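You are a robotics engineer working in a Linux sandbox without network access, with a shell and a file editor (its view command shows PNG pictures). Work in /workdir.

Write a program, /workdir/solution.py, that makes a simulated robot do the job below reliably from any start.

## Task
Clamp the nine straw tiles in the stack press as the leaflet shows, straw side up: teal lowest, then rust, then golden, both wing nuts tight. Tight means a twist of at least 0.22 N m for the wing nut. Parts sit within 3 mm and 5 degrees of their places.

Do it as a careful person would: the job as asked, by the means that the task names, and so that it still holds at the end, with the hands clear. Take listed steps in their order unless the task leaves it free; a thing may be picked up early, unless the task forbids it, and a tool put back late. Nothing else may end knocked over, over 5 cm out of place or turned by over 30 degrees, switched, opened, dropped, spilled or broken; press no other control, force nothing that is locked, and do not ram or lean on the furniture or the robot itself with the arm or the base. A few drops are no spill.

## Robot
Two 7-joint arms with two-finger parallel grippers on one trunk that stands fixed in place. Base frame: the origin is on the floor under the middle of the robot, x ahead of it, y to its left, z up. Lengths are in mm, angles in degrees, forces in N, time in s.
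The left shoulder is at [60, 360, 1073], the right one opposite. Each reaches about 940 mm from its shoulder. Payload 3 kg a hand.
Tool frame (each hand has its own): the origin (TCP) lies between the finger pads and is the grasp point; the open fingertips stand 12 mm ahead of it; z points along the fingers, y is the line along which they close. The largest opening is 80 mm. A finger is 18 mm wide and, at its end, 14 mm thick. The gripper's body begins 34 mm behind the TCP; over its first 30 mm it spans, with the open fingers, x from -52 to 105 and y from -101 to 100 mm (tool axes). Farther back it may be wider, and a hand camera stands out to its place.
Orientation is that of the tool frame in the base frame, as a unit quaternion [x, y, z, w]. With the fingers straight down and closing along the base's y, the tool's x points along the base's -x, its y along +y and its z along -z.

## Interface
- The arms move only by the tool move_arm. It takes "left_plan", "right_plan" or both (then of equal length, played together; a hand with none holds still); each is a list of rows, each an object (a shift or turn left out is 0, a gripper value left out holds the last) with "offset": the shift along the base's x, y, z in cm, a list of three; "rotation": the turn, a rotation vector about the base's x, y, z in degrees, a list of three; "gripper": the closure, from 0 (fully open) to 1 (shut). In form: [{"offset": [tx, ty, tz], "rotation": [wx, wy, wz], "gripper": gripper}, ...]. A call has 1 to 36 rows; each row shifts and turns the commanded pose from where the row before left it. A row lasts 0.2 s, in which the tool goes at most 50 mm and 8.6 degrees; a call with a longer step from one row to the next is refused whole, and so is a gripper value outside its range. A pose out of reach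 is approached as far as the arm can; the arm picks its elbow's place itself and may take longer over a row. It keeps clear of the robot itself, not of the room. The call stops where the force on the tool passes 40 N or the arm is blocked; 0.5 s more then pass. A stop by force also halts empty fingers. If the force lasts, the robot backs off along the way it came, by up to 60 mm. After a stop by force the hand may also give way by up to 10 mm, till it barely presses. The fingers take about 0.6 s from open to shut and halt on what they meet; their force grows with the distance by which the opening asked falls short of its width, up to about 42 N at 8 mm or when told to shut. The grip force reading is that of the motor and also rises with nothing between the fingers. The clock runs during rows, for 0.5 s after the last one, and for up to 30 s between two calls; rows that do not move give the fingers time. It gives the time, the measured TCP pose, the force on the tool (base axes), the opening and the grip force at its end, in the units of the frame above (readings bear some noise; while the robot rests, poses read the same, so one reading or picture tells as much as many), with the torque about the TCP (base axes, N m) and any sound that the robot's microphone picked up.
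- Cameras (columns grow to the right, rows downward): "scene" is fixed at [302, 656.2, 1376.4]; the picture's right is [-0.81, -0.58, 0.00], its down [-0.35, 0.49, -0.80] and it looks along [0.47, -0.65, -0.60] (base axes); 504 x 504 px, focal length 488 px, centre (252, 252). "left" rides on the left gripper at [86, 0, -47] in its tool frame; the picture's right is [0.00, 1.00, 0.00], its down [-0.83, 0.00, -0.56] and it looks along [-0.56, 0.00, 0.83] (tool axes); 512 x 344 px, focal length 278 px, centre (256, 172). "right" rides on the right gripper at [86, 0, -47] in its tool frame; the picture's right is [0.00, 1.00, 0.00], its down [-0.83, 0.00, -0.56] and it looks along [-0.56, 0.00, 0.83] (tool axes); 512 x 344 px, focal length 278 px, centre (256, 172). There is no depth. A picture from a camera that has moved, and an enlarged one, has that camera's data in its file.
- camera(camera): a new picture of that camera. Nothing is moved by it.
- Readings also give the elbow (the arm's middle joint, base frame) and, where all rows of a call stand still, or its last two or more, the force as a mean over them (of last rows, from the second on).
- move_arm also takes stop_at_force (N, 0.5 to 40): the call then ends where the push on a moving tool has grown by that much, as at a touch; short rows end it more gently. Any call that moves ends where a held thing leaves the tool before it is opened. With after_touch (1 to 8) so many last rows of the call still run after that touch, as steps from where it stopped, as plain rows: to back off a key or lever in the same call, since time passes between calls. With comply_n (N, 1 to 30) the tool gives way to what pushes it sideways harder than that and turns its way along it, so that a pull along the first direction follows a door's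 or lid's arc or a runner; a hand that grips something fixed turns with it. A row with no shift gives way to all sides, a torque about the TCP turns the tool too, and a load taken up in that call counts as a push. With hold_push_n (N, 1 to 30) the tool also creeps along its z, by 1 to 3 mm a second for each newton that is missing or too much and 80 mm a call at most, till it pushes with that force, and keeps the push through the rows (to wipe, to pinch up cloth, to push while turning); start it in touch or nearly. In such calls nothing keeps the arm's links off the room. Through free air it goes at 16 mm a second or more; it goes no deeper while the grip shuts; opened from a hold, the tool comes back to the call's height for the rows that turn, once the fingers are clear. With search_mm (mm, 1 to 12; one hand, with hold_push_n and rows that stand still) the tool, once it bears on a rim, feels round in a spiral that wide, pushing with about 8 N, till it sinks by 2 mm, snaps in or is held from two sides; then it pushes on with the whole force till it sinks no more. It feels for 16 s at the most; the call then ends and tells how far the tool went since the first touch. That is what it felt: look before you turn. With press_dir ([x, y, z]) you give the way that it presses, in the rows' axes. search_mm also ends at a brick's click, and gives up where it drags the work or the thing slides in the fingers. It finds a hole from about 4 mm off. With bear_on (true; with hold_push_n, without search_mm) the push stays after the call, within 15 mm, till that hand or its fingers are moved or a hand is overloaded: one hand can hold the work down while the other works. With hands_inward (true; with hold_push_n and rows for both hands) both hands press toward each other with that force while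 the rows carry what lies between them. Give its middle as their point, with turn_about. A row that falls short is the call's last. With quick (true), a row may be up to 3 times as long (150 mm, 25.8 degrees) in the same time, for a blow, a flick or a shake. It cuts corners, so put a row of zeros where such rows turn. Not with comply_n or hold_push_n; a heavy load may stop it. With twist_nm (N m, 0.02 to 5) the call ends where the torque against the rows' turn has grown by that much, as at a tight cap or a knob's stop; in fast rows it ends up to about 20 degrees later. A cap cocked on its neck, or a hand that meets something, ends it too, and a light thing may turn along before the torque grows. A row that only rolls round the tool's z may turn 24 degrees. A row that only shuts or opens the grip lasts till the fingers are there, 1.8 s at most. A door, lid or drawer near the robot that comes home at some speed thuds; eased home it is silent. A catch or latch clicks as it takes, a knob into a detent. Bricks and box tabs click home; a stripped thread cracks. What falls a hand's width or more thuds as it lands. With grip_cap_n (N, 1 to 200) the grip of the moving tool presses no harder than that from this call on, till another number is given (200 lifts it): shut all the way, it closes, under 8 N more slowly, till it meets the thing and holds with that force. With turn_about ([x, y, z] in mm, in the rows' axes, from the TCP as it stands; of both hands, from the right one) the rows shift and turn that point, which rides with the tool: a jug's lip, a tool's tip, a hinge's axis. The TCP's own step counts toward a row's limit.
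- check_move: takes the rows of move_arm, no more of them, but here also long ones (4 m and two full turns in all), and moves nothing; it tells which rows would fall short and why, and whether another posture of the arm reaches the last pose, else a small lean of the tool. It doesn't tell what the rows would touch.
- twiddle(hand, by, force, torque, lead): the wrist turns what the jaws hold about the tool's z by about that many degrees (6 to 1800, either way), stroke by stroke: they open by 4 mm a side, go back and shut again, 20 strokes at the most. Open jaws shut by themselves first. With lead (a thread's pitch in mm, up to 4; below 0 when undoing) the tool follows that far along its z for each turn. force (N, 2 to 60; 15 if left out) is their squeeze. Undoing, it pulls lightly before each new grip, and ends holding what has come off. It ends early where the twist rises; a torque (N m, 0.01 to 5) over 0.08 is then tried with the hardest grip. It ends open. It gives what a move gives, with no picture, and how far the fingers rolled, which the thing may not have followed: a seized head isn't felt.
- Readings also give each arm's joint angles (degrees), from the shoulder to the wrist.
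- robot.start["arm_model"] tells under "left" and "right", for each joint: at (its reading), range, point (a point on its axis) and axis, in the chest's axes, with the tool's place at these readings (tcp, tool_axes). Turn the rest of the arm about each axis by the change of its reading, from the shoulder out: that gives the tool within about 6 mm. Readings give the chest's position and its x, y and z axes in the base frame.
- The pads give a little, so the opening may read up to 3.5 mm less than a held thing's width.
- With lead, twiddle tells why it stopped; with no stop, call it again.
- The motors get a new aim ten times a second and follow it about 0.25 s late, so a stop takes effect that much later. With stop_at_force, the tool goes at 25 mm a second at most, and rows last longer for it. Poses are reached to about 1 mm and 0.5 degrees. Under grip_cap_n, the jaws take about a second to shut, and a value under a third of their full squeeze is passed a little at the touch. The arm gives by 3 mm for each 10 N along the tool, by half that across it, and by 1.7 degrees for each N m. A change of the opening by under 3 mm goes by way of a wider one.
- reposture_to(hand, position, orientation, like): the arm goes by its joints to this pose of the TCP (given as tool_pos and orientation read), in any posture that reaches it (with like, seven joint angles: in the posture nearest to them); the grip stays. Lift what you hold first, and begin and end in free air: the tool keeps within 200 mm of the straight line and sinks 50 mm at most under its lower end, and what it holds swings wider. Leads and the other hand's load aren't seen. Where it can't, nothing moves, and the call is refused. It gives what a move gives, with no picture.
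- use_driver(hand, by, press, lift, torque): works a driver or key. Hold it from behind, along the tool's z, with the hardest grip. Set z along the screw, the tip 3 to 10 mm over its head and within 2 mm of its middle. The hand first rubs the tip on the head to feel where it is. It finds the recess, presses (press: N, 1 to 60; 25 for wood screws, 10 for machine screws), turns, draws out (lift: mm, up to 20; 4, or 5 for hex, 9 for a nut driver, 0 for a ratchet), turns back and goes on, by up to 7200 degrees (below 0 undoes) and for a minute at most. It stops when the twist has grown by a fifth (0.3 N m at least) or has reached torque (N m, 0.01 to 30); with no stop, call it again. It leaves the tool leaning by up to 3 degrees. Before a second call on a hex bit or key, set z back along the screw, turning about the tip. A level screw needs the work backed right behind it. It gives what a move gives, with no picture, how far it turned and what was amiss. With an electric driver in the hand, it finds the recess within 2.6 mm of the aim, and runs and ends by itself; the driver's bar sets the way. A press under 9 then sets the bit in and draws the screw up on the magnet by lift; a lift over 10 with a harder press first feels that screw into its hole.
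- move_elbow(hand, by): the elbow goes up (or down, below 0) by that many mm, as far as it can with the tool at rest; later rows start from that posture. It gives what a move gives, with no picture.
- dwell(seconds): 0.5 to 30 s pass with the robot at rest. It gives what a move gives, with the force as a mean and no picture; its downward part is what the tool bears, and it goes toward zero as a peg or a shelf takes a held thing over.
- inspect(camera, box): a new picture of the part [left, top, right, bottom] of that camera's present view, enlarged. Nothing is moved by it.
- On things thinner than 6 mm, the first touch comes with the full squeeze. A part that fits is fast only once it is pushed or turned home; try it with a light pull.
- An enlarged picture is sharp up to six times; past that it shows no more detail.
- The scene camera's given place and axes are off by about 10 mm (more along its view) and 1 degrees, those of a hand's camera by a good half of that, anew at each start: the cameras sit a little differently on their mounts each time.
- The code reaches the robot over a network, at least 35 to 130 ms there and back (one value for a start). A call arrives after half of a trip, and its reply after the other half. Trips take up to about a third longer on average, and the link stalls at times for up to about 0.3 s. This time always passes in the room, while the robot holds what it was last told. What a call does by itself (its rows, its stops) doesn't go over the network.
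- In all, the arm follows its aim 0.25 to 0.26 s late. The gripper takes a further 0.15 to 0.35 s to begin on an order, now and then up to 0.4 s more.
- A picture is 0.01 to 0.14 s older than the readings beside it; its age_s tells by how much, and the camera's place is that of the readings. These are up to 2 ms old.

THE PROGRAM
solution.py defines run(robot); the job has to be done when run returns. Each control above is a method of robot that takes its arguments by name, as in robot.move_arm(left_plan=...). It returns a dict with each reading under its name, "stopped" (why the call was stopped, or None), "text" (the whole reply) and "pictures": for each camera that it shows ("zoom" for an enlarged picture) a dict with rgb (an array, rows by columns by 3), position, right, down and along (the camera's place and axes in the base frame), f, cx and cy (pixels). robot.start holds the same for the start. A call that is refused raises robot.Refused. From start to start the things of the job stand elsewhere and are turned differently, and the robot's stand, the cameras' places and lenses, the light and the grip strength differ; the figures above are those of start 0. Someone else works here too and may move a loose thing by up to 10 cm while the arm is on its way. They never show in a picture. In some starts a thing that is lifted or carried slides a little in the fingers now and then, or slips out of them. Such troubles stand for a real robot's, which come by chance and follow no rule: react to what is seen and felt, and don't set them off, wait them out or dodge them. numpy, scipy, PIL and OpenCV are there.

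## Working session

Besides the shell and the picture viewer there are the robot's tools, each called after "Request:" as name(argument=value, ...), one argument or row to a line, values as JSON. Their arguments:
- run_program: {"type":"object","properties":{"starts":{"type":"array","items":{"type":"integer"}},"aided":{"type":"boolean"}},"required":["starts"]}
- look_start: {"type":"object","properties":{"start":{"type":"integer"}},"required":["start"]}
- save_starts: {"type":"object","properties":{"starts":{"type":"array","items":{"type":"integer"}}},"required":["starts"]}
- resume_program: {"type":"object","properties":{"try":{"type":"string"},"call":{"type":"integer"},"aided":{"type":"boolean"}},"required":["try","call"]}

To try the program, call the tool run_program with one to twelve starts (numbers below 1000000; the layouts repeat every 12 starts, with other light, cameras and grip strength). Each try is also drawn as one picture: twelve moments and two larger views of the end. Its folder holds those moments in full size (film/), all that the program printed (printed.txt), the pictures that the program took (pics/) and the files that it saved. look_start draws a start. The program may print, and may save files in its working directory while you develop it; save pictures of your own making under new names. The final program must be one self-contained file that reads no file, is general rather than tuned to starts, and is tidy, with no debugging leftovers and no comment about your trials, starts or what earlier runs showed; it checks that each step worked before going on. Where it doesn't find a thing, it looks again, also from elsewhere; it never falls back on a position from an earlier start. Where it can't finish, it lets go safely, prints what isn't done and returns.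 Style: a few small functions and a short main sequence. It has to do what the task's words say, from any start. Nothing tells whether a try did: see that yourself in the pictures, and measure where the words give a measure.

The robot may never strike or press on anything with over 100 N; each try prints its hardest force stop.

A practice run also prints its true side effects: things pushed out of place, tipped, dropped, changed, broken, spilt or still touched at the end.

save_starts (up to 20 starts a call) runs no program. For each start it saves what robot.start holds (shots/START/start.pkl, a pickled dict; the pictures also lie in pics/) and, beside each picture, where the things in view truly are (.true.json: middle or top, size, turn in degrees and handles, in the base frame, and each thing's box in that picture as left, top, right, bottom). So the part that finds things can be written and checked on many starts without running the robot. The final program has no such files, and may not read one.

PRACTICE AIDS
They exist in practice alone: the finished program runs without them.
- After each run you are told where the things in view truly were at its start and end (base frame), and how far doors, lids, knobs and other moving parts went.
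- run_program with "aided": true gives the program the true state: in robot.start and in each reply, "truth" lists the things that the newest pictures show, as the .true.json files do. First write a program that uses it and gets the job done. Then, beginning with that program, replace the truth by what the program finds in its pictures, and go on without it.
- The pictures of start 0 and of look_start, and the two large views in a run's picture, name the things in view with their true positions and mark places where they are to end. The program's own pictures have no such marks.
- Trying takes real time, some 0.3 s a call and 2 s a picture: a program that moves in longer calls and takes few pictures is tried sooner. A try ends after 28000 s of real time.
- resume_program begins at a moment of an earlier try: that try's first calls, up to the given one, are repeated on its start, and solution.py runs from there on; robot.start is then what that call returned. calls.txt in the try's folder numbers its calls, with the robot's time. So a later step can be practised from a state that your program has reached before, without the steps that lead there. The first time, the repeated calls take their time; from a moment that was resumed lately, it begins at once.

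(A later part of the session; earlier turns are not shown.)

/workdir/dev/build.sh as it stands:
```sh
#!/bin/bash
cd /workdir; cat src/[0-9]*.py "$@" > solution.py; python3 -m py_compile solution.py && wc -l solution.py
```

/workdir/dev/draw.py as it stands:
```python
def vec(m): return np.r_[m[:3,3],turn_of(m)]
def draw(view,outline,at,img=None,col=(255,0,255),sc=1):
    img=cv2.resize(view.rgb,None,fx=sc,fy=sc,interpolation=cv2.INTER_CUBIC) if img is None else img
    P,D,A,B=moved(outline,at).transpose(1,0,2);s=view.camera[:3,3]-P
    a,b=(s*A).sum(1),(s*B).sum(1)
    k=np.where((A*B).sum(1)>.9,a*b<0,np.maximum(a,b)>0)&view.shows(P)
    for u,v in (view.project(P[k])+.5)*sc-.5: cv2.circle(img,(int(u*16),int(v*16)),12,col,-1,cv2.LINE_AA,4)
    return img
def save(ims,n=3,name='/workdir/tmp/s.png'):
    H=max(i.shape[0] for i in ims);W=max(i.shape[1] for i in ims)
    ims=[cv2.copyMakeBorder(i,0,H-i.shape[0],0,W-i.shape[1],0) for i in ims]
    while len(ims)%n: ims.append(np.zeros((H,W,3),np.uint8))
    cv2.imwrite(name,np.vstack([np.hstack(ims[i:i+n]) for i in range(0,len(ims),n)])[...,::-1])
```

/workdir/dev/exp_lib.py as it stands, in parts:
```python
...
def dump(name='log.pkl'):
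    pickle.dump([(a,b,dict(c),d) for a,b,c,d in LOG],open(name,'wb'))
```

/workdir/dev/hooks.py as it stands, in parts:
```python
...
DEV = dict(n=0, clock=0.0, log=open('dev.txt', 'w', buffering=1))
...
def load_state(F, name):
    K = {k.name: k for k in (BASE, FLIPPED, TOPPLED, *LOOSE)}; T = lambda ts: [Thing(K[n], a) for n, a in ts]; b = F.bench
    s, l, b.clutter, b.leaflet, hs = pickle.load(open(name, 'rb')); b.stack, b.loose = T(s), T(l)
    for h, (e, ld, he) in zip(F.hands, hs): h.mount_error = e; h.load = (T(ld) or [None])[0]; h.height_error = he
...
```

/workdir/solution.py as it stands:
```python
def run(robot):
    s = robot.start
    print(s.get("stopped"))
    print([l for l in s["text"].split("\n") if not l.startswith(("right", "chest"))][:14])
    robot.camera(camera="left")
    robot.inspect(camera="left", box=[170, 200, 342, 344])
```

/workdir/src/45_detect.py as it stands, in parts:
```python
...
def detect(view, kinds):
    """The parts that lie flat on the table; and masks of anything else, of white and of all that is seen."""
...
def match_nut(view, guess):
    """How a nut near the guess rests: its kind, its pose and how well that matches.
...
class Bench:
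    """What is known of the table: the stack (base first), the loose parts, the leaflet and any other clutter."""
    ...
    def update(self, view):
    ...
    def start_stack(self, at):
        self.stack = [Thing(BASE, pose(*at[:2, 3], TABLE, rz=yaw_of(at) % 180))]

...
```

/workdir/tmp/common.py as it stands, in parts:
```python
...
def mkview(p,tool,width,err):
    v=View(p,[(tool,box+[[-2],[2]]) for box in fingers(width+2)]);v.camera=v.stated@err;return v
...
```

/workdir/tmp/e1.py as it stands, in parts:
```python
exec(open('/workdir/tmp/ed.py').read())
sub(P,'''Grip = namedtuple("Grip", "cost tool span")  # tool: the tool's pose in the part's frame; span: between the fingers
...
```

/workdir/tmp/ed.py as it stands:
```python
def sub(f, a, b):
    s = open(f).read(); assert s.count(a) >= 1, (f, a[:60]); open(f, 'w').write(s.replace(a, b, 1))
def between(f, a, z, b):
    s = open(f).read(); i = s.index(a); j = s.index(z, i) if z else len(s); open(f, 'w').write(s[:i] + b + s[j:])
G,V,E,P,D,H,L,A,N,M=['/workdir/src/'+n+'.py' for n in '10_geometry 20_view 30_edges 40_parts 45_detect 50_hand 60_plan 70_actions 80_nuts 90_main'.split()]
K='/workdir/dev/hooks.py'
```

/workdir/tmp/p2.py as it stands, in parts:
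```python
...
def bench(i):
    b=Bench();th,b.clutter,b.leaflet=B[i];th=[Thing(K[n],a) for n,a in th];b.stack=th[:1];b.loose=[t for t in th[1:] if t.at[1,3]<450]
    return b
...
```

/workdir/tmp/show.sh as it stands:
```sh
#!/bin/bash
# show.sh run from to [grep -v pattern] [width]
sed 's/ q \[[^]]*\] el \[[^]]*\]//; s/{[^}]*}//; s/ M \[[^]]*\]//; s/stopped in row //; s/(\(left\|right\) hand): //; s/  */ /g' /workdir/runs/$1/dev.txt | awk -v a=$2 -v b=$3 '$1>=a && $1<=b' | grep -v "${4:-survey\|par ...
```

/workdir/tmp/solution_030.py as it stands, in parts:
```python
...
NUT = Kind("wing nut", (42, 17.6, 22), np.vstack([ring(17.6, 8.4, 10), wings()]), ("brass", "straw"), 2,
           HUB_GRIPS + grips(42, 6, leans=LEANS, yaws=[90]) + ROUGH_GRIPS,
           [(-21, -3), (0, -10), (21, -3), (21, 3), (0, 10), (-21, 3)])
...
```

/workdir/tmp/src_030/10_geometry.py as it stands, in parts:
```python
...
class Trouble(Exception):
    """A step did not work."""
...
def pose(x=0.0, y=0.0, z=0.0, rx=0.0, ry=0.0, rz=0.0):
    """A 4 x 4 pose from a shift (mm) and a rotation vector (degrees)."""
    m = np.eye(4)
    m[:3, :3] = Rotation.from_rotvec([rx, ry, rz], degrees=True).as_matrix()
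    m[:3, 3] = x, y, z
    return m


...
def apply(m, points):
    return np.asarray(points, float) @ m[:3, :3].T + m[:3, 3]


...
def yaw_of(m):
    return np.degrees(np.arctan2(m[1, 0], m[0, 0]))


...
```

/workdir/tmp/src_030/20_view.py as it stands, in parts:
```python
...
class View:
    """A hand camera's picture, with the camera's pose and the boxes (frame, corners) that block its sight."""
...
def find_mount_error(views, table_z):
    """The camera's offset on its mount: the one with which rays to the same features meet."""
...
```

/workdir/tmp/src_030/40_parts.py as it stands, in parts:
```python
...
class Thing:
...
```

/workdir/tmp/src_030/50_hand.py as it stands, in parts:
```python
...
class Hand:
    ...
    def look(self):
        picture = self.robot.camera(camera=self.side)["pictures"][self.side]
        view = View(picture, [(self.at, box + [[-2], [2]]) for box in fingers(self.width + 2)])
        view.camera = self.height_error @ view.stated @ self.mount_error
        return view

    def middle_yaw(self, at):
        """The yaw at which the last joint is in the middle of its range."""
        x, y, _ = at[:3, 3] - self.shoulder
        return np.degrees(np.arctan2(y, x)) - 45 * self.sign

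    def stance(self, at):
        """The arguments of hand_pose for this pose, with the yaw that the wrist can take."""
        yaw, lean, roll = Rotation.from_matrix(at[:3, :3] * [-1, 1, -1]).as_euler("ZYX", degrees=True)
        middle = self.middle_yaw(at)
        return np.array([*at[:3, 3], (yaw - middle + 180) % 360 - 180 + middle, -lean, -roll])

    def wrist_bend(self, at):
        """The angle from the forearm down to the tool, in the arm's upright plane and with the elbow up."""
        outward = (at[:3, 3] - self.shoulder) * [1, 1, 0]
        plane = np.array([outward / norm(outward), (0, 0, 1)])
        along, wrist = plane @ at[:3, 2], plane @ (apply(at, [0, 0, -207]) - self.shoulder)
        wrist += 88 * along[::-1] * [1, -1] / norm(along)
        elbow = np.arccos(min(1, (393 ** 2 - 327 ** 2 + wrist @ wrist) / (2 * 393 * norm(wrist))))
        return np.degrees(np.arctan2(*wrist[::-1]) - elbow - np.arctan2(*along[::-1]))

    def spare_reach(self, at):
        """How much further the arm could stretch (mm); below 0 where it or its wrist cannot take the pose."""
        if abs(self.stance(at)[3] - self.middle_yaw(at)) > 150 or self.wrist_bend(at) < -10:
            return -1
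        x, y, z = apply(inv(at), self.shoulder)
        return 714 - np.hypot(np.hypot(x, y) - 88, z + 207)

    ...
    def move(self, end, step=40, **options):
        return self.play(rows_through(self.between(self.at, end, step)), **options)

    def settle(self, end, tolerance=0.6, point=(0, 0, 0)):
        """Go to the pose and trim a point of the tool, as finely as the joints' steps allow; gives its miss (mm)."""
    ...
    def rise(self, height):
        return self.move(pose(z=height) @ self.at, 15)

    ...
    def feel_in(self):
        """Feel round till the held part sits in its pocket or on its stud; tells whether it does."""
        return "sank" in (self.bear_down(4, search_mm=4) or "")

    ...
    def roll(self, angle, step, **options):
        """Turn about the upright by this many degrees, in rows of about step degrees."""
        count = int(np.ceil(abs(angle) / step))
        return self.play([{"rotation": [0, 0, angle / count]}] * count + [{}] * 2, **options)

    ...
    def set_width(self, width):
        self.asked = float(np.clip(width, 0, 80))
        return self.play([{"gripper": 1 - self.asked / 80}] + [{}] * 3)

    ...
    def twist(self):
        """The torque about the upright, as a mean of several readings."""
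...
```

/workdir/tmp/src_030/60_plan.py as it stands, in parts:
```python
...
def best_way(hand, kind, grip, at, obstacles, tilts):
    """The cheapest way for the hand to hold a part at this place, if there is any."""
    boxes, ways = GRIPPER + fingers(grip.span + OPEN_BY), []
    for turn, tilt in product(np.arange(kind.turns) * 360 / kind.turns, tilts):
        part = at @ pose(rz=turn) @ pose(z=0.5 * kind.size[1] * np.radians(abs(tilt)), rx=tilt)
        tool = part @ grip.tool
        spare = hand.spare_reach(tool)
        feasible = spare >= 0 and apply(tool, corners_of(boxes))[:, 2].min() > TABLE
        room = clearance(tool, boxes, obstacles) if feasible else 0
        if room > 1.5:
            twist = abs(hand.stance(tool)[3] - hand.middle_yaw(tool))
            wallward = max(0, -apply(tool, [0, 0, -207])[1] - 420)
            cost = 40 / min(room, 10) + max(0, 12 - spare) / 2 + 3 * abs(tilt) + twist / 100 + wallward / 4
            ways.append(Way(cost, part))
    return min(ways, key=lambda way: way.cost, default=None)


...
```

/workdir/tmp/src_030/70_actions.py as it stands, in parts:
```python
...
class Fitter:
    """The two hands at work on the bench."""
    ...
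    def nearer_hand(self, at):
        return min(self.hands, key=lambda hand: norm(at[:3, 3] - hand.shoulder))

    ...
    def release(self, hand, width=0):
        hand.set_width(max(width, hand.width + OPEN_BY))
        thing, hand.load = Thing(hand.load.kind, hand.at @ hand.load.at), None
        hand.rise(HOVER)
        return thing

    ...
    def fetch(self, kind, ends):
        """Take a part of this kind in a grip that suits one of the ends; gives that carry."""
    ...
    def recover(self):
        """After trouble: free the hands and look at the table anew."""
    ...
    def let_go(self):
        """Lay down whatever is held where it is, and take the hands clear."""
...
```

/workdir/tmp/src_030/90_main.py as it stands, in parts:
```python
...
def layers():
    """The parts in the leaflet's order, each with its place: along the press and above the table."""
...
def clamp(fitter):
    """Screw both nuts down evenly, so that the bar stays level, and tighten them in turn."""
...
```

```bash
cd /workdir && cp tmp/solution_030.py solution.py; python3 - <<'E'
import glob,re,numpy as np
rows=[]
for f in sorted(glob.glob('runs/02[4-9]_start*/dev.txt')):
    L=open(f).read().split('\n')
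    for s in 'lr':
        z=[float(re.search(r'\[([^\]]*)\] w',l).group(1).split()[2]) for l in L if re.search(' %s start\.(roll|move)'%s,l)]
        lv=[float(l.split('level ')[1].split()[0]) for l in L if ' NUT '+s in l]
        if z and lv: rows.append((z[-2]-755,z[-1]-z[-2],lv[-1],z[-2]-755-lv[-1],len(z)))
r=np.array(rows); np.set_printoptions(precision=1,suppress=True)
print(len(r)); print(np.percentile(r,[0,10,50,90,100],axis=0))
E
grep -l "short wing nut.*False" runs/02[3-9]_start*/dev.txt | while read f; do t=$(grep "short wing nut.*False" $f | head -1 | awk '{print int($1)}'); echo $f $t; tmp/show.sh $(basename $(dirname $f)) $((t-22)) $((t+22)) | head -16; done
```

```text
58
[[105.7   0.  100.    5.3   2. ]
 [106.1   0.  100.4   5.5   2. ]
 [107.3   0.  101.2   6.    2. ]
 [108.3   0.1 102.1   6.4   2. ]
 [108.8   0.1 102.4   6.5   2. ]]
runs/023_start26/dev.txt 951
 930.0 l approach.go 22 [608.3 -88.1 819.1 -81.9 -0.2 -0. ] w 26.6 F [ 0.3 -0.5 -0.1] 
 931.2 l approach.go 3 [608. -87.9 799.2 -81.9 -0.2 -0. ] w 26.6 F [-0. -0. -0.4] 
 931.2 match 86 wing nut [607.3 -88.6 740. -0. -0. 77.7] 0.90
 931.2 fit 87 approach. change [0.13, 0.24, 0.67, -0.0, 0.0, -1.3] share 0.81 at [607.1 -88.5 740.7 -0. -0. 76.4]
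 931.2 carry wing nut left 4 [607.1 -88.5 755.7 -81.1 0. -0. ] [784.6 97.4 863.7 67.6 -0. -0. ]
 933.3 l take.settle 3 [606.2 -88.5 782.9 -81. -0.2 -0. ] w 26.6 F [ 0. -0.3 -0.1] 
 934.6 l take.settle 3 [607.6 -88.3 781.8 -81. -0.2 -0. ] w 26.6 F [ 0. -0.2 -0.2] 
 936.8 l take.move 8 [606.9 -88.8 756.1 -81. 0.2 0.1] w 26.6 F [-0.2 -0.3 -0. ] 
 938.6 l take.set_width 4 [606.9 -88.8 756.1 -81. 0.2 0.1] w 15.9 F [0.3 0.2 0.2] 
 940.5 l take.rise 6 [607. -88.4 800.9 -81. 0.2 0.1] w 15.9 F [-0. 0.2 -0.3] 
 947.4 l aim.go 28 [784.7 97.4 909.9 67.6 0.1 -0.1] w 15.9 F [ 0. -0.1 -0.2] 
 947.4 fit 88 check_load. change [0.7, -0.28, 0.2, 0.01, -0.38, 0.08] share 0.67 at [785.3 97.4 894.7 0.3 -0.3 45.1]
 947.4 fit 89 check_load. change [0.9, -0.22, 0.09, 0.01, -0.5, 0.05] share 0.69 at [785.4 97.6 894.6 0.3 -0.5 45.1]
 947.4 fit 90 measure_stack. change [-0.19, -0.26, 0.41, 0.0, -0.0, 0.01] share 0.93 at [770.1 -11.8 740.1 0. 0. 82.3]
 949.3 l aim.settle 4 [784.5 98.5 868.4 67.6 0.1 -0.1] w 15.9 F [ 0.5 0.1 -0.7] 
 950.5 l aim.settle 3 [785.2 97.5 868.4 67.6 0.1 -0.1] w 15.9 F [ 0.1 -0.1 -0.3] 
runs/024_start35/dev.txt 1105
1083.8 l aim.settle 3 [752.4 113. 867. 67.7 0.1 0.2] w 16.0 F [ 0.1 -0.3 -0.4] 
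1085.0 l aim.settle 3 [751.6 112.3 868.1 67.7 0.1 0.2] w 16.0 F [-0. 0.1 -0.5] 
1086.2 l aim.settle 3 [751.8 114. 868. 67.7 0.1 0.2] w 16.0 F [ 0.1 0.3 -0.3] 
1087.5 l aim.settle 3 [752.5 112.7 867.6 67.7 0.1 0.2] w 16.0 F [ 0.1 0. -0.2] 
1105.3 SLOW 37 feel_in.bear_down
1105.3 l feel_in.bear_down 5 [752.2 113.3 863.3 67.8 0.2 -0.3] w 16.0 F [0.9 0.2 2.8] 
1105.3 short wing nut -0.6 False
1107.5 l aim.go 7 [754.3 114.1 906.6 67.8 -0. -0. ] w 16.0 F [-0.5 -0.1 0.1] 
1108.7 l aim.go 3 [751.8 113.6 908.6 67.8 -0. -0. ] w 16.0 F [ 0.3 0.1 -0.1] 
1108.7 fit 96 check_load. change [-0.51, 0.14, 1.05, 0.02, -0.53, 0.25] share 0.73 at [751.4 113.4 894.8 0.2 -0.5 45.6]
1108.7 fit 97 check_load. change [-0.72, 0.05, 1.18, 0.03, -0.43, 0.28] share 0.71 at [751.3 113.2 894.9 0.2 -0.4 45.6]
1108.7 fit 98 measure_stack. change [0.2, 0.27, -0.04, -0.0, 0.0, 0.17] share 0.72 at [768.2 4.7 740. -0. -0. 98.7]
1110.6 l aim.settle 4 [750.6 112.8 866.9 67.8 -0. -0. ] w 16.0 F [ 0.2 -0. -0.5] 
1111.9 l aim.settle 3 [751.5 113.3 867.9 67.8 -0. -0. ] w 16.0 F [-0.1 -0.2 -0.4] 
1115.8 l feel_in.bear_down 5 [752.1 113.3 863.2 68.2 -0. -0. ] w 16.0 F [-0.4 0.2 2.7] 5 it sank and bears again, or is held from two sides;
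1115.8 short wing nut -0.7 True
runs/024_start37/dev.txt 996
 976.5 l aim.go 24 [759.3 107.2 907.6 67.3 -0.1 -0.1] w 15.7 F [ 0.2 -0.1 -0.2] 
 976.5 fit 88 check_load. change [0.2, -0.19, 0.5, 0.0, -0.49, 0.02] share 0.70 at [759.5 107. 892.7 0.2 -0.4 44.8]
 976.5 fit 89 check_load. change [0.18, -0.2, 0.51, 0.0, -0.5, 0.02] share 0.70 at [759.4 106.9 892.7 0.2 -0.4 44.8]
 976.5 fit 90 measure_stack. change [0.29, -0.1, -0.59, -0.0, 0.0, -0.15] share 0.72 at [772.4 -1.5 738.8 -0. 0. 97. ]
 978.5 l aim.settle 4 [759.4 107.6 867.7 67.7 -0.1 -0.1] w 15.7 F [-0. -0.1 -0.6] 
 996.1 SLOW 39 feel_in.bear_down
 996.1 l feel_in.bear_down 5 [760. 107.6 863.4 68.1 -0.2 -0.3] w 15.7 F [ 0.4 -0.3 2.6] 
 996.1 short wing nut 0.2 False
 999.2 l aim.go 7 [760.6 109. 907.1 67.7 -0.1 -0.2] w 15.7 F [0.1 0.1 0.1] 
1000.5 l aim.go 3 [758.9 107.2 908.5 67.7 -0.1 -0.2] w 15.7 F [-0.3 0.1 -0.4] 
1000.5 fit 91 check_load. change [0.4, -0.26, 0.42, 0.03, -0.6, 0.08] share 0.69 at [759.2 107.1 893.5 0.3 -0.3 45.2]
1000.5 fit 92 check_load. change [0.43, -0.25, 0.41, 0.02, -0.62, 0.08] share 0.69 at [759.2 107.1 893.5 0.3 -0.3 45.2]
1000.5 fit 93 measure_stack. change [-0.01, 0.08, 0.18, 0.0, 0.0, 0.02] share 0.72 at [772.3 -1.5 739. -0. 0. 97. ]
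1002.6 l aim.settle 4 [759.4 108.4 868.3 67.2 0.2 0.1] w 15.7 F [-0. -0.2 -0.6] 
1003.8 l aim.settle 3 [758.7 107.5 867.2 67.2 0.2 0.1] w 15.7 F [-0.1 0.1 -0.2] 
1007.4 l feel_in.bear_down 5 [759.2 107.6 863.5 67.2 0.2 0.1] w 15.7 F [0.9 0. 3. ] 5 it sank and bears again, or is held from two sides; th<stdin>:6: SyntaxWarning: invalid escape sequence '\.'
```

```bash
cd /workdir && cat src/10_geometry.py src/20_view.py; sed -n 60,119p src/30_edges.py; cat tmp/common.py | head -20
```

```text
"""Loads the stack press: teal tiles, caul, rust tiles, caul, golden tiles, bar, washers, wing nuts."""
from collections import namedtuple
from contextlib import suppress
from copy import copy
from itertools import islice, product

import cv2
import numpy as np
from numpy.linalg import inv, norm
from scipy.ndimage import gaussian_filter1d
from scipy.optimize import least_squares
from scipy.spatial.transform import Rotation


class Trouble(Exception):
    """A step did not work."""


# ---------------------------------------------------------------- geometry

def pose(x=0.0, y=0.0, z=0.0, rx=0.0, ry=0.0, rz=0.0):
    """A 4 x 4 pose from a shift (mm) and a rotation vector (degrees)."""
    m = np.eye(4)
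    m[:3, :3] = Rotation.from_rotvec([rx, ry, rz], degrees=True).as_matrix()
    m[:3, 3] = x, y, z
    return m


def hand_pose(x, y, z, yaw=0.0, lean=0.0, roll=0.0):
    """Fingers down; at yaw 0 the camera is on the robot's side, and lean tips the hand that way."""
    return pose(x, y, z, rz=yaw) @ pose(ry=180 - lean) @ pose(rx=roll)


def apply(m, points):
    return np.asarray(points, float) @ m[:3, :3].T + m[:3, 3]


def turn_of(m):
    return Rotation.from_matrix(m[:3, :3]).as_rotvec(degrees=True)


def yaw_of(m):
    return np.degrees(np.arctan2(m[1, 0], m[0, 0]))


def tilt_of(m):
    return np.degrees(np.arccos(np.clip(m[2, 2], -1, 1)))


def gap(a, b):
    """Distance (mm) and angle (degrees) between two poses."""
    return norm(a[:3, 3] - b[:3, 3]), norm(turn_of(inv(a) @ b))


def level_grid(x_range, y_range, z, step):
    x, y = np.meshgrid(np.arange(*x_range, step), np.arange(*y_range, step))
    return np.dstack([x, y, np.full(x.shape, z)]).astype(float)


def hidden(eye, points, frame, box):
    """Which points are hidden from the eye by a box (two corners, in the given frame)."""
    eye, points = apply(inv(frame), eye), apply(inv(frame), points)
    hits = (np.array(box)[:, None] - eye) / (points.reshape(-1, 3) - eye + 1e-9)
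    enter, leave = hits.min(0).max(-1), hits.max(0).min(-1)
    return ((enter < leave) & (enter < 1) & (leave > 0)).reshape(points.shape[:-1])


def corners_of(boxes):
    return np.array([corner for box in boxes for corner in product(*np.transpose(box))])


def distance_to(boxes, points):
    """The least distance between some boxes (two corners each) and some points."""
    boxes = np.array(boxes, float)
    beyond = np.maximum(np.maximum(boxes[:, :1] - points, points - boxes[:, 1:]), 0)
    return np.sqrt((beyond ** 2).sum(-1).min(initial=1e6))


# ---------------------------------------------------------------- pictures

class View:
    """A hand camera's picture, with the camera's pose and the boxes (frame, corners) that block its sight."""

    def __init__(self, picture, blockers):
        self.rgb, self.f = picture["rgb"], picture["f"]
        self.shades = np.log(self.rgb.astype(np.float32) + 40)
        self.centre = np.array([picture["cx"], picture["cy"]]) - 0.5
        self.stated = np.eye(4)
        axes = np.column_stack([picture["right"], picture["down"], picture["along"]])
        self.stated[:3, :3] = Rotation.from_matrix(axes).as_matrix()
        self.stated[:3, 3] = picture["position"]
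        self.camera, self.blockers = self.stated, blockers

    def project(self, points):
        q = apply(inv(self.camera), points)
        return q[..., :2] / np.maximum(q[..., 2:], 1.0) * self.f + self.centre

    def shows(self, points, margin=3):
        """Which points lie in the picture and are not behind a blocker."""
        uv = self.project(points)
        seen = ((uv > margin) & (uv < np.array(self.rgb.shape[1::-1]) - 1 - margin)).all(-1)
        for frame, box in self.blockers:
            seen[seen] = ~hidden(self.camera[:3, 3], points[seen], frame, box)
        return seen

    def past(self, things):
        """The same view, with these things in the way too."""
        view = copy(self)
        view.blockers = self.blockers + [(thing.at, box) for thing in things for box in thing.kind.boxes]
        return view

    def from_above(self, grid):
        """The picture's colours at a grid of places, and where these can be seen."""
        uv = self.project(grid).astype(np.float32)
        return cv2.remap(self.rgb, uv[..., 0], uv[..., 1], cv2.INTER_CUBIC), self.shows(grid)


def find_mount_error(views, table_z):
    """The camera's offset on its mount: the one with which rays to the same features meet."""
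    step = 0.6
    grid = level_grid((560, 1000), (-300, 300), table_z + 15, step)
    sift, found = cv2.SIFT_create(contrastThreshold=0.015), []
    for view in views:
        colours, seen = view.from_above(grid)
        seen = cv2.erode(seen.astype(np.uint8), np.ones((15, 15), np.uint8))
        keys, codes = sift.detectAndCompute(cv2.cvtColor(colours, cv2.COLOR_RGB2GRAY), seen)
        found.append((grid[0, 0] + [[(k.pt[0] - 0.25) * step, (k.pt[1] - 0.25) * step, 0] for k in keys], codes))
    pairs = []
    for i in range(len(views)):
        for j in range(i):
            for best, second in cv2.BFMatcher().knnMatch(found[i][1], found[j][1], k=2):
                a, b = found[i][0][best.queryIdx], found[j][0][best.trainIdx]
                if best.distance < 0.75 * second.distance and norm(a - b) < 40:
                    pairs.append([(i, *apply(inv(views[i].camera), a)), (j, *apply(inv(views[j].camera), b))])
    pairs = np.array(pairs)
    stated = np.array([view.stated for view in views])[pairs[..., 0].astype(int)]

    def misses(error):
        cameras = stated @ pose(*error)
        rays = np.einsum("nkij,nkj->nki", cameras[..., :3, :3], pairs[..., 1:])
        across = np.cross(rays[:, 0], rays[:, 1])
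        return ((cameras[:, 0, :3, 3] - cameras[:, 1, :3, 3]) * across).sum(1) / norm(across, axis=1)

    error = np.zeros(6)
    for scale in (2.0, 0.5, 0.2):
        error = least_squares(misses, error, loss="cauchy", f_scale=scale).x
    return pose(*error), int((abs(misses(error)) < 0.3).sum())
    points, across = points[keep], np.cross(sight[keep], directions[keep])
    across /= norm(across, axis=1, keepdims=True)
    local = across @ at[:3, :3]
    shifts = np.hstack([local, np.radians(np.cross(outline[keep, 0], local))])
    if not keep.any():
        return np.zeros((0, STEPS.size)), shifts
    line = points[:, None] + across[:, None] * (reach * STEPS)[:, None]
    colours = 0
    for along in (-0.7, 0, 0.7):
        uv = view.project(line + along * directions[keep][:, None]).astype(np.float32)
        colours += cv2.remap(view.shades, uv[..., 0], uv[..., 1], cv2.INTER_LINEAR, borderMode=cv2.BORDER_REPLICATE)
    pixel = np.median(norm(sight[keep], axis=1)) / view.f
    blur = max(0.6, 0.6 * pixel / (reach * (STEPS[1] - STEPS[0])))
    strength = norm(gaussian_filter1d(colours / 3, blur, axis=1, order=1, mode="nearest"), axis=2) * blur
    return strength / (strength.max(1, keepdims=True) + 0.02), shifts


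STEPS = np.linspace(-1, 1, 41)


def fit(outline, guess, views, spread, reach):
    """Move the outline from its guess onto the pictures' edges.

    spread: how far off the guess may be, per axis of the part (mm, degrees); reach: the same for an edge (mm).
    Gives the pose and the share of samples that lie on an edge."""
    spread, change, share = np.array(spread, float), np.zeros(6), 0.0
    pixel = min(norm(view.camera[:3, 3] - guess[:3, 3]) / view.f for view in views)
    finest = max(1.2, 3 * pixel)
    trials = np.random.default_rng(0).uniform(-1, 1, (2500, 6)) * spread
    for stage, span in enumerate([reach, max(finest, reach / 2), max(finest, reach / 4), finest, finest]):
        found = [edge_profiles(view, outline, guess @ pose(*change), span) for view in views]
        strength, shifts = (np.vstack(part) for part in zip(*found))
        if len(shifts) < 10:
            return guess, 0.0
        step, rows = np.zeros(6), np.arange(len(shifts))
        if stage < 2:
            tried = trials / 3 ** stage
            wide = np.pad(gaussian_filter1d(strength, 1.5, axis=1), ((0, 0), (1, 1)))
            cells = np.clip(np.rint(tried @ shifts.T / span * 20) + 21, 0, 42).astype(int)
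            step = tried[wide[rows, cells].sum(1).argmax()]
        window = np.exp(-0.5 * ((STEPS - (shifts @ step)[:, None] / span) / (0.25 if stage < 2 else 0.5)) ** 2)
        peak = (strength * window)[:, 1:-1].argmax(1) + 1
        before, top, after = (strength[rows, peak + k] for k in (-1, 0, 1))
        nudge = np.clip((after - before) / np.maximum(2 * (2 * top - before - after), 1e-6), -1.5, 1.5)
        offsets = (STEPS[peak] + nudge / 20) * span
        for _ in range(6):
            misses = (offsets - shifts @ step) / (span / 6)
            weights = top ** 2 / (1 + misses ** 2) / (span / 3) ** 2
            prior = 1 / spread ** 2
            step = np.linalg.solve(shifts.T * weights @ shifts + np.diag(prior),
                                   shifts.T * weights @ offsets - prior * change)
        change = change + step
        share = np.mean((abs(misses) < 2) & (top > 0.4))
    return guess @ pose(*change), share


def refit(outline, guess, view, spread, reach):
    """The better of a narrow and a wide fit, since a like edge nearby can draw the wide one away."""
    return max(fit(outline, guess, [view], np.minimum(spread, 2), 3), fit(outline, guess, [view], spread, reach),
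               key=lambda found: found[1])
import glob,pickle,json,sys,time
for f in sorted(glob.glob('/workdir/src/[0-9]*.py')): exec(compile(open(f).read(),f,'exec'))
np.set_printoptions(precision=2,suppress=True,linewidth=170)
def toolof(r,h):
    m=np.eye(4);m[:3,:3]=Rotation.from_quat(r[h+'_orientation']).as_matrix();m[:3,3]=r[h+'_tool_pos'];return m
def mkview(p,tool,width,err):
    v=View(p,[(tool,box+[[-2],[2]]) for box in fingers(width+2)]);v.camera=v.stated@err;return v
def load6(i,h,err=np.eye(4),pre='v'):
    return [mkview(p,toolof(r,h),r[h+'_width'],err) for t,hh,r,p in pickle.load(open(f'/workdir/runs/006_start{i}/log.pkl','rb')) if p is not None and hh==h and t.startswith(pre)]
def truth(i):
    T={}
    for c in ('scene','left','right'):
        for t in json.load(open(f'/workdir/shots/{i}/pics/000_{c}.true.json'))['things']: T[(t['name'],tuple(t['centre']))]=t
    for t in pickle.load(open(f'/workdir/runs/006_start{i}/truth.pkl','rb')): T[(t['name'],tuple(t['centre']))]=t
    return list(T.values())
exec(open('/workdir/dev/draw.py').read())
class FakeRobot:
    def __init__(s,i): s.start=pickle.load(open(f'/workdir/shots/{i}/start.pkl','rb'))
def loadfit(f):
    o,g,vs,sp,re,at,sh,who=pickle.load(open(f,'rb'));views=[]
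```

```bash
cd /workdir && cat > src/80_nuts.py <<'E'


# ---------------------------------------------------------------- the wing nuts

SNUG, TWISTS = 0.11, (0.2, 0.36, 0.36)  # N m; the last round tries that both nuts have stayed tight


class Screwing:
    """The work on one stud's nut, in half turns. at is the nut's pose, once that work has begun."""

    def __init__(self, fitter, x):
        self.fitter, self.x, self.at = fitter, x, None
        self.hand = fitter.nearer_hand(fitter.base @ pose(x))

    @property
    def tool(self):
        """The pose at which the next stroke begins."""
        tools = (self.at @ pose(rz=turn) @ HUB_GRIPS[-1].tool for turn in (0, 180))
        return min(tools, key=lambda tool: abs(self.hand.wrist_turn(tool) - 30))

    def start(self):
        """Set a nut on the stud and turn it till it has caught the thread."""
        fitter, hand, again = self.fitter, self.hand, self.at is not None
        tip = pose(*apply(fitter.base, [self.x, 0, STUD_TIP]))
        self.at = tip @ pose(rz=hand.middle_yaw(tip) + 110)
        place, ends = inv(fitter.base) @ self.at, {(hand, number): Way(0, self.at) for number in range(len(HUB_GRIPS))}
        if again and self.take_over() and self.catches():
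            return
        if not hand.load:
            fitter.fetch(NUT, ends)
        for _ in range(5):
            fitter.aim(hand, place)
            hand.feel_in()
            if self.catches():
                return
        raise Trouble("the wing nut does not catch the thread")

    def take_over(self):
        """Look for a nut that has been left on the stud's tip, and grip it; tells whether there is one."""
        self.hand.set_width(56)
        self.fitter.go(self.hand, pose(z=HOVER) @ self.tool)
        _, at, share = match_nut(self.hand.look(), self.at)
        with suppress(Trouble):
            if share > 0.5:
                self.at = pose(*self.at[:3, 3], rz=yaw_of(at))
                self.grip()
                self.hand.load = Thing(NUT, inv(HUB_GRIPS[-1].tool))
        return bool(self.hand.load)

    def catches(self):
        """Turn the held nut under a light push; tells whether it then holds against a pull, and if so lets it go."""
        hand = self.hand
        hand.roll(max(-180, -90 - hand.wrist_turn(hand.at)), 12, hold_push_n=4)
        x, y, z = hand.at[:3, 3]
        self.at = pose(x, y, TABLE + STUD_TIP - PITCH, rz=yaw_of(hand.at @ hand.load.at))
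        hand.move(pose(z=5) @ hand.at, 1)
        if hand.at[2, 3] < z + 1.5:
            self.fitter.bench.stack.append(self.fitter.release(hand, 56))
        return not hand.load

    def grip(self):
        hand = self.hand
        hand.set_width(56)
        if gap(hand.at, self.tool)[0] > 10:
            self.fitter.go(hand, pose(z=25) @ self.tool)
        hand.settle(self.tool, 0.8)
        hand.set_width(0)
        if not 13 < hand.width < 22:
            raise Trouble("the wing nut was missed")

    def note(self):
        """Work out the nut's pose from where the hand has got to."""
        hand = self.hand
        turned = hand.stance(hand.at)[3] - hand.stance(self.tool)[3]
        self.at = pose(*0.06 * hand.force[:2], PITCH * turned / 360) @ self.at @ pose(rz=turned)

    def run_down(self, strokes, step):
        """Turn on by so many half turns, in rows of step degrees; tells whether the nut has come to bear."""
        hand, stop = self.hand, None
        for _ in range(strokes):
            if not stop:
                self.grip()
                stop = hand.roll(-90 - hand.wrist_turn(hand.at), step, twist_nm=SNUG)
                self.note()
        self.leave()
        return bool(stop)

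    def tighten(self, twist):
        """Turn on in small steps till the nut withstands this twist."""
        hand = self.hand
        self.grip()
        for _ in range(200):
            hand.roll(-1.5, 1.5)
            if hand.moment[2] > twist and hand.twist() > twist:
                self.note()
                return self.leave()
            if hand.wrist_turn(hand.at) < -120:
                self.note()
                self.grip()
        self.note()
        raise Trouble("the wing nut does not get tight")

    def leave(self):
        self.hand.set_width(56)
        self.hand.rise(HOVER)

    def is_down(self):
        return self.at[2, 3] < TABLE + BAR_TOP + WASHER.size[2] + 3
E
python3 - <<'E'
exec(open('/workdir/tmp/ed.py').read())
sub(H,'''    def wrist_bend(self, at):''','''    def wrist_turn(self, at):
        """How far the last joint is from the middle of its range."""
        return self.stance(at)[3] - self.middle_yaw(at)

    def wrist_bend(self, at):''')
sub(H,'abs(self.stance(at)[3] - self.middle_yaw(at)) > 150','abs(self.wrist_turn(at)) > 150')
sub(L,'abs(hand.stance(tool)[3] - hand.middle_yaw(tool))','abs(hand.wrist_turn(tool))')
E
cat > tmp/mk75.py <<'E'
exec(open('/workdir/tmp/common.py').read())
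import os
d='/workdir/runs/030_start75/pics/'
print(open(d+'005_left.json').read()[:400])
E
python3 tmp/mk75.py
```

```text
{"position": [554.6, 60.3, 1075.9], "right": [-0.0006, 1.0, 0.0004], "down": [0.8273, 0.0003, 0.5619], "along": [0.5619, 0.0006, -0.8273], "f": 277.7, "cx": 256.0, "cy": 172.0, "age_s": 0.09}
```

```bash
cd /workdir && cat > tmp/mk75.py <<'E'
exec(open('/workdir/tmp/common.py').read())
d='/workdir/runs/030_start75/pics/'
C=np.eye(4); C[:3,:3]=Rotation.from_matrix(np.column_stack([[0,1,0],[-.8273,0,-.5619],[-.5619,0,.8273]])).as_matrix(); C[:3,3]=86,0,-47
def view(n):
    p=json.load(open(d+n+'.json')); p['rgb']=cv2.imread(d+n+'.png')[...,::-1].copy()
    return mkview(p,View(p,[]).stated@inv(C),80,np.eye(4))
b=Bench(); hs=[]
for names in (['%03d_left'%k for k in (5,7,10,12,15,17)],['%03d_right'%k for k in (27,30,32,35,37,41)]):
    views=[view(n) for n in names]; e,m=find_mount_error(views,TABLE)
    for v in views: v.camera=v.stated@e
    at,sh=max([fit(BASE.outline,t.at,views,(3,3,4,.05,.05,1),5) for t in detect(views[0],[BASE])[0]],key=lambda f:f[1])
    print(m,vec(at),sh); hs.append((e,[],pose(z=TABLE-at[2,3]))); b.start_stack(at); b.update(views[0])
base=pose(777.3,-39.6,740,rz=yaw_of(b.stack[0].at))
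stack=[('base',base)]+[(k.name,base@pose(x,0,z)) for k,x,z in layers()]
pickle.dump((stack,[('wing nut',pose(665,-23,740,rz=-75))],b.clutter*0,b.leaflet,hs),open('/workdir/dev/s75.pkl','wb'))
E
python3 tmp/mk75.py
cat > dev/r.py <<'E'

def main(robot):
    F = Fitter(robot); load_state(F, '/workdir/dev/s75.pkl')
    init = Screwing.__init__
    def again(S, f, x): init(S, f, x); S.at = np.eye(4)
    Screwing.__init__ = again
    F.recover(); clamp(F); F.let_go(); print('done')
DEV['main'] = main
E
dev/build.sh dev/hooks.py dev/r.py
```

```text
207 [778.05 -39.09 739.04   0.05  -0.01  80.08] 0.8556551923633208
307 [777.52 -39.67 740.26  -0.07  -0.    80.  ] 0.8922568200606228
1525 solution.py
```

Request:
resume_program(
  try="030_start75",
  call=400,
)

```text
start 75: the program ran to its end; ended at 1784 s after 597 calls; force stops 0; side effects: none; picture: runs/033_start75/film.png
truly, at the start (base frame, mm): iron press base middle [778.0, -39.0, 795.0], turned -100.0 degrees; teal straw tile middle [736.0, -310.0, 745.0], turned -87.0 degrees; teal straw tile middle [625.0, -233.0, 745.0], turned -78.0 degrees; teal straw tile middle [885.0, -395.0, 745.0], turned -102.0 degrees; beaded caul middle [625.0, 301.0, 747.0], turned -74.0 degrees; rust straw tile middle [593.0, -388.0, 745.0], turned -74.0 degrees; rust straw tile middle [737.0, -231.0, 745.0], turned -115.0 degrees; rust straw tile middle [883.0, -298.0, 745.0], turned -64.0 degrees; beaded caul middle [736.0, 273.0, 747.0], turned -91.0 degrees; golden straw tile middle [834.0, -225.0, 745.0], turned -96.0 degrees; golden straw tile middle [664.0, -314.0, 745.0], turned -88.0 degrees; golden straw tile middle [741.0, -434.0, 745.0], turned -70.0 degrees; dark pressure bar middle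 [866.0, 321.0, 749.0], turned -96.0 degrees; thick washer middle [615.0, 115.0, 744.0], turned -91.0 degrees; thick washer middle [629.0, 67.0, 744.0], turned -89.0 degrees; wing nut middle [665.0, -23.0, 751.0], turned -75.0 degrees
truly, at the end (base frame, mm): iron press base middle [777.0, -39.0, 795.0], turned -100.0 degrees; teal straw tile middle [777.0, -40.0, 767.0], turned -100.0 degrees; teal straw tile middle [787.0, 20.0, 767.0], turned -10.0 degrees; beaded caul middle [776.0, -40.0, 779.0], turned -100.0 degrees; rust straw tile middle [777.0, -40.0, 788.0], turned -100.0 degrees; rust straw tile middle [786.0, 19.0, 788.0], turned -10.0 degrees; beaded caul middle [778.0, -40.0, 800.0], turned -100.0 degrees; golden straw tile middle [787.0, 19.0, 810.0], turned -100.0 degrees; golden straw tile middle [777.0, -40.0, 810.0], turned -100.0 degrees; dark pressure bar middle [777.0, -40.0, 824.0], turned 80.0 degrees; thick washer middle [796.0, 69.0, 837.0], turned -94.0 degrees; thick washer middle [759.0, -147.0, 837.0], turned -107.0 degrees; wing nut middle [758.0, -148.0, 852.0], turned 6.0 degrees; wing nut middle [796.0, 69.0, 852.0], turned -164.0 degrees
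done
```

```bash
cd /workdir; grep "match\|NUT\|TWIST\|TROUBLE\|SOUND" runs/033_start75/dev.txt | cut -c1-110; tmp/show.sh 033_start75 825 850 | head -14
```

```text
 823.2   match 1 wing nut [797.   69.3 849.1  -0.    0.   25.8] 0.91
 968.5 NUT left yaw -90 level 102.8 w 16.5
 986.9   match 2 wing nut [ 766.8 -152.1  848.9    0.     0.   133.4] 0.38
1002.9   match 3 wing nut [666.4 -23.2 739.9  -0.   -0.  103.7] 0.88
1029.6   match 6 wing nut [ 630.5  -30.9  740.    -0.    -0.  -102.2] 0.87
1187.9 NUT right yaw -90 level 102.7 w 16.1
1213.9 NUT left yaw -90 level 102.1 w 16.2
1239.4 NUT right yaw 79 level 102.7 w 15.9
1265.5 NUT left yaw -45 level 101.7 w 16.4
1287.7 NUT right yaw 78 level 102.7 w 16.2
1382.3 TWIST left 0.22
1382.3 NUT left yaw 56 level 101.4 w 16.0
1418.2 TWIST right 0.10
1443.4 TWIST right 0.12
1448.7 TWIST right 0.12
1454.0 TWIST right 0.13
1466.6 TWIST right 0.14
1470.8 TWIST right 0.12
1475.0 TWIST right 0.12
1479.1 TWIST right 0.15
1483.4 TWIST right 0.17
1489.8 TWIST right 0.12
1494.0 TWIST right 0.15
1498.2 TWIST right 0.12
1502.4 TWIST right 0.16
1506.5 TWIST right 0.12
1512.0 TWIST right 0.14
1517.4 TWIST right 0.11
1521.5 TWIST right 0.17
1525.7 TWIST right 0.16
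1529.9 TWIST right 0.13
1534.0 TWIST right 0.11
1538.2 TWIST right 0.10
1542.4 TWIST right 0.12
1546.6 TWIST right 0.14
1551.9 TWIST right 0.18
1556.1 TWIST right 0.16
1562.6 TWIST right 0.15
1566.8 TWIST right 0.17
1571.0 TWIST right 0.16
1575.1 TWIST right 0.20
1575.1 NUT right yaw -30 level 102.3 w 16.6
1605.8 TWIST left 0.38
1605.8 NUT left yaw 48 level 101.4 w 17.1
1643.8 TWIST right 0.21
1655.0 TWIST right 0.27
1661.5 TWIST right 0.31
1669.1 TWIST right 0.24
1673.3 TWIST right 0.31
1678.6 TWIST right 0.30
1683.9 TWIST right 0.34
1688.1 TWIST right 0.31
1693.4 TWIST right 0.30
1698.7 TWIST right 0.33
1702.9 TWIST right 0.32
1707.1 TWIST right 0.30
1711.2 TWIST right 0.29
1715.4 TWIST right 0.30
1719.6 TWIST right 0.53
1719.6 NUT right yaw -92 level 102.1 w 17.6
1744.5 TWIST left 0.51
1744.5 NUT left yaw 47 level 101.4 w 17.3
1771.3 TWIST right 0.60
1771.3 NUT right yaw 88 level 102.1 w 17.6
 826.9 l grip.go 8 [796.7 68.9 888.9 3.6 0.1 -0.1] w 55.6 F [ 0.2 0.2 -0.2] 
 828.1 l grip.settle 3 [796.2 68.6 863.7 3. -0.2 -0. ] w 55.6 F [ 0. -0.1 -0.2] 
 829.9 l grip.set_width 4 [796.3 69.1 863.9 3. -0.2 -0. ] w 16.4 F [-0.6 1.6 0.3] 
 833.6 l catches.roll 16 [ 795.3 69.2 863.2 -156.6 -0.2 0.1] w 16.4 F [-4.7 4.5 3.5] 
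 835.8 l catches.move 8 [ 795.3 69.2 863.2 -156.5 -0.2 0.2] w 16.4 F [-1.2 2.7 -1.3] 
 837.7 l release.set_width 4 [ 796.4 68.6 865.5 -156.5 -0.2 0.2] w 56.3 F [-0.1 0.6 -0.3] 
 839.5 l release.rise 6 [ 796.1 68.9 909.9 -156.5 -0.2 0.2] w 56.3 F [0.1 0.1 0.3] 
 840.8 l grip.set_width 4 [ 796.1 68.9 909.8 -156.5 -0.2 0.2] w 56.3 F [-0. 0. 0.] 
 847.7 l grip.go 31 [796.7 68.4 910.9 23.4 -0. 0.2] w 56.3 F [-0.2 -0.2 -0.2] 
 848.9 l grip.go 3 [794.7 69.4 888.3 23.4 -0.1 -0.2] w 56.3 F [ 0.3 -0.2 -0.6] 
```

```bash
cd /workdir && dev/build.sh dev/hooks.py dev/x.py
```

```text
1579 solution.py
```

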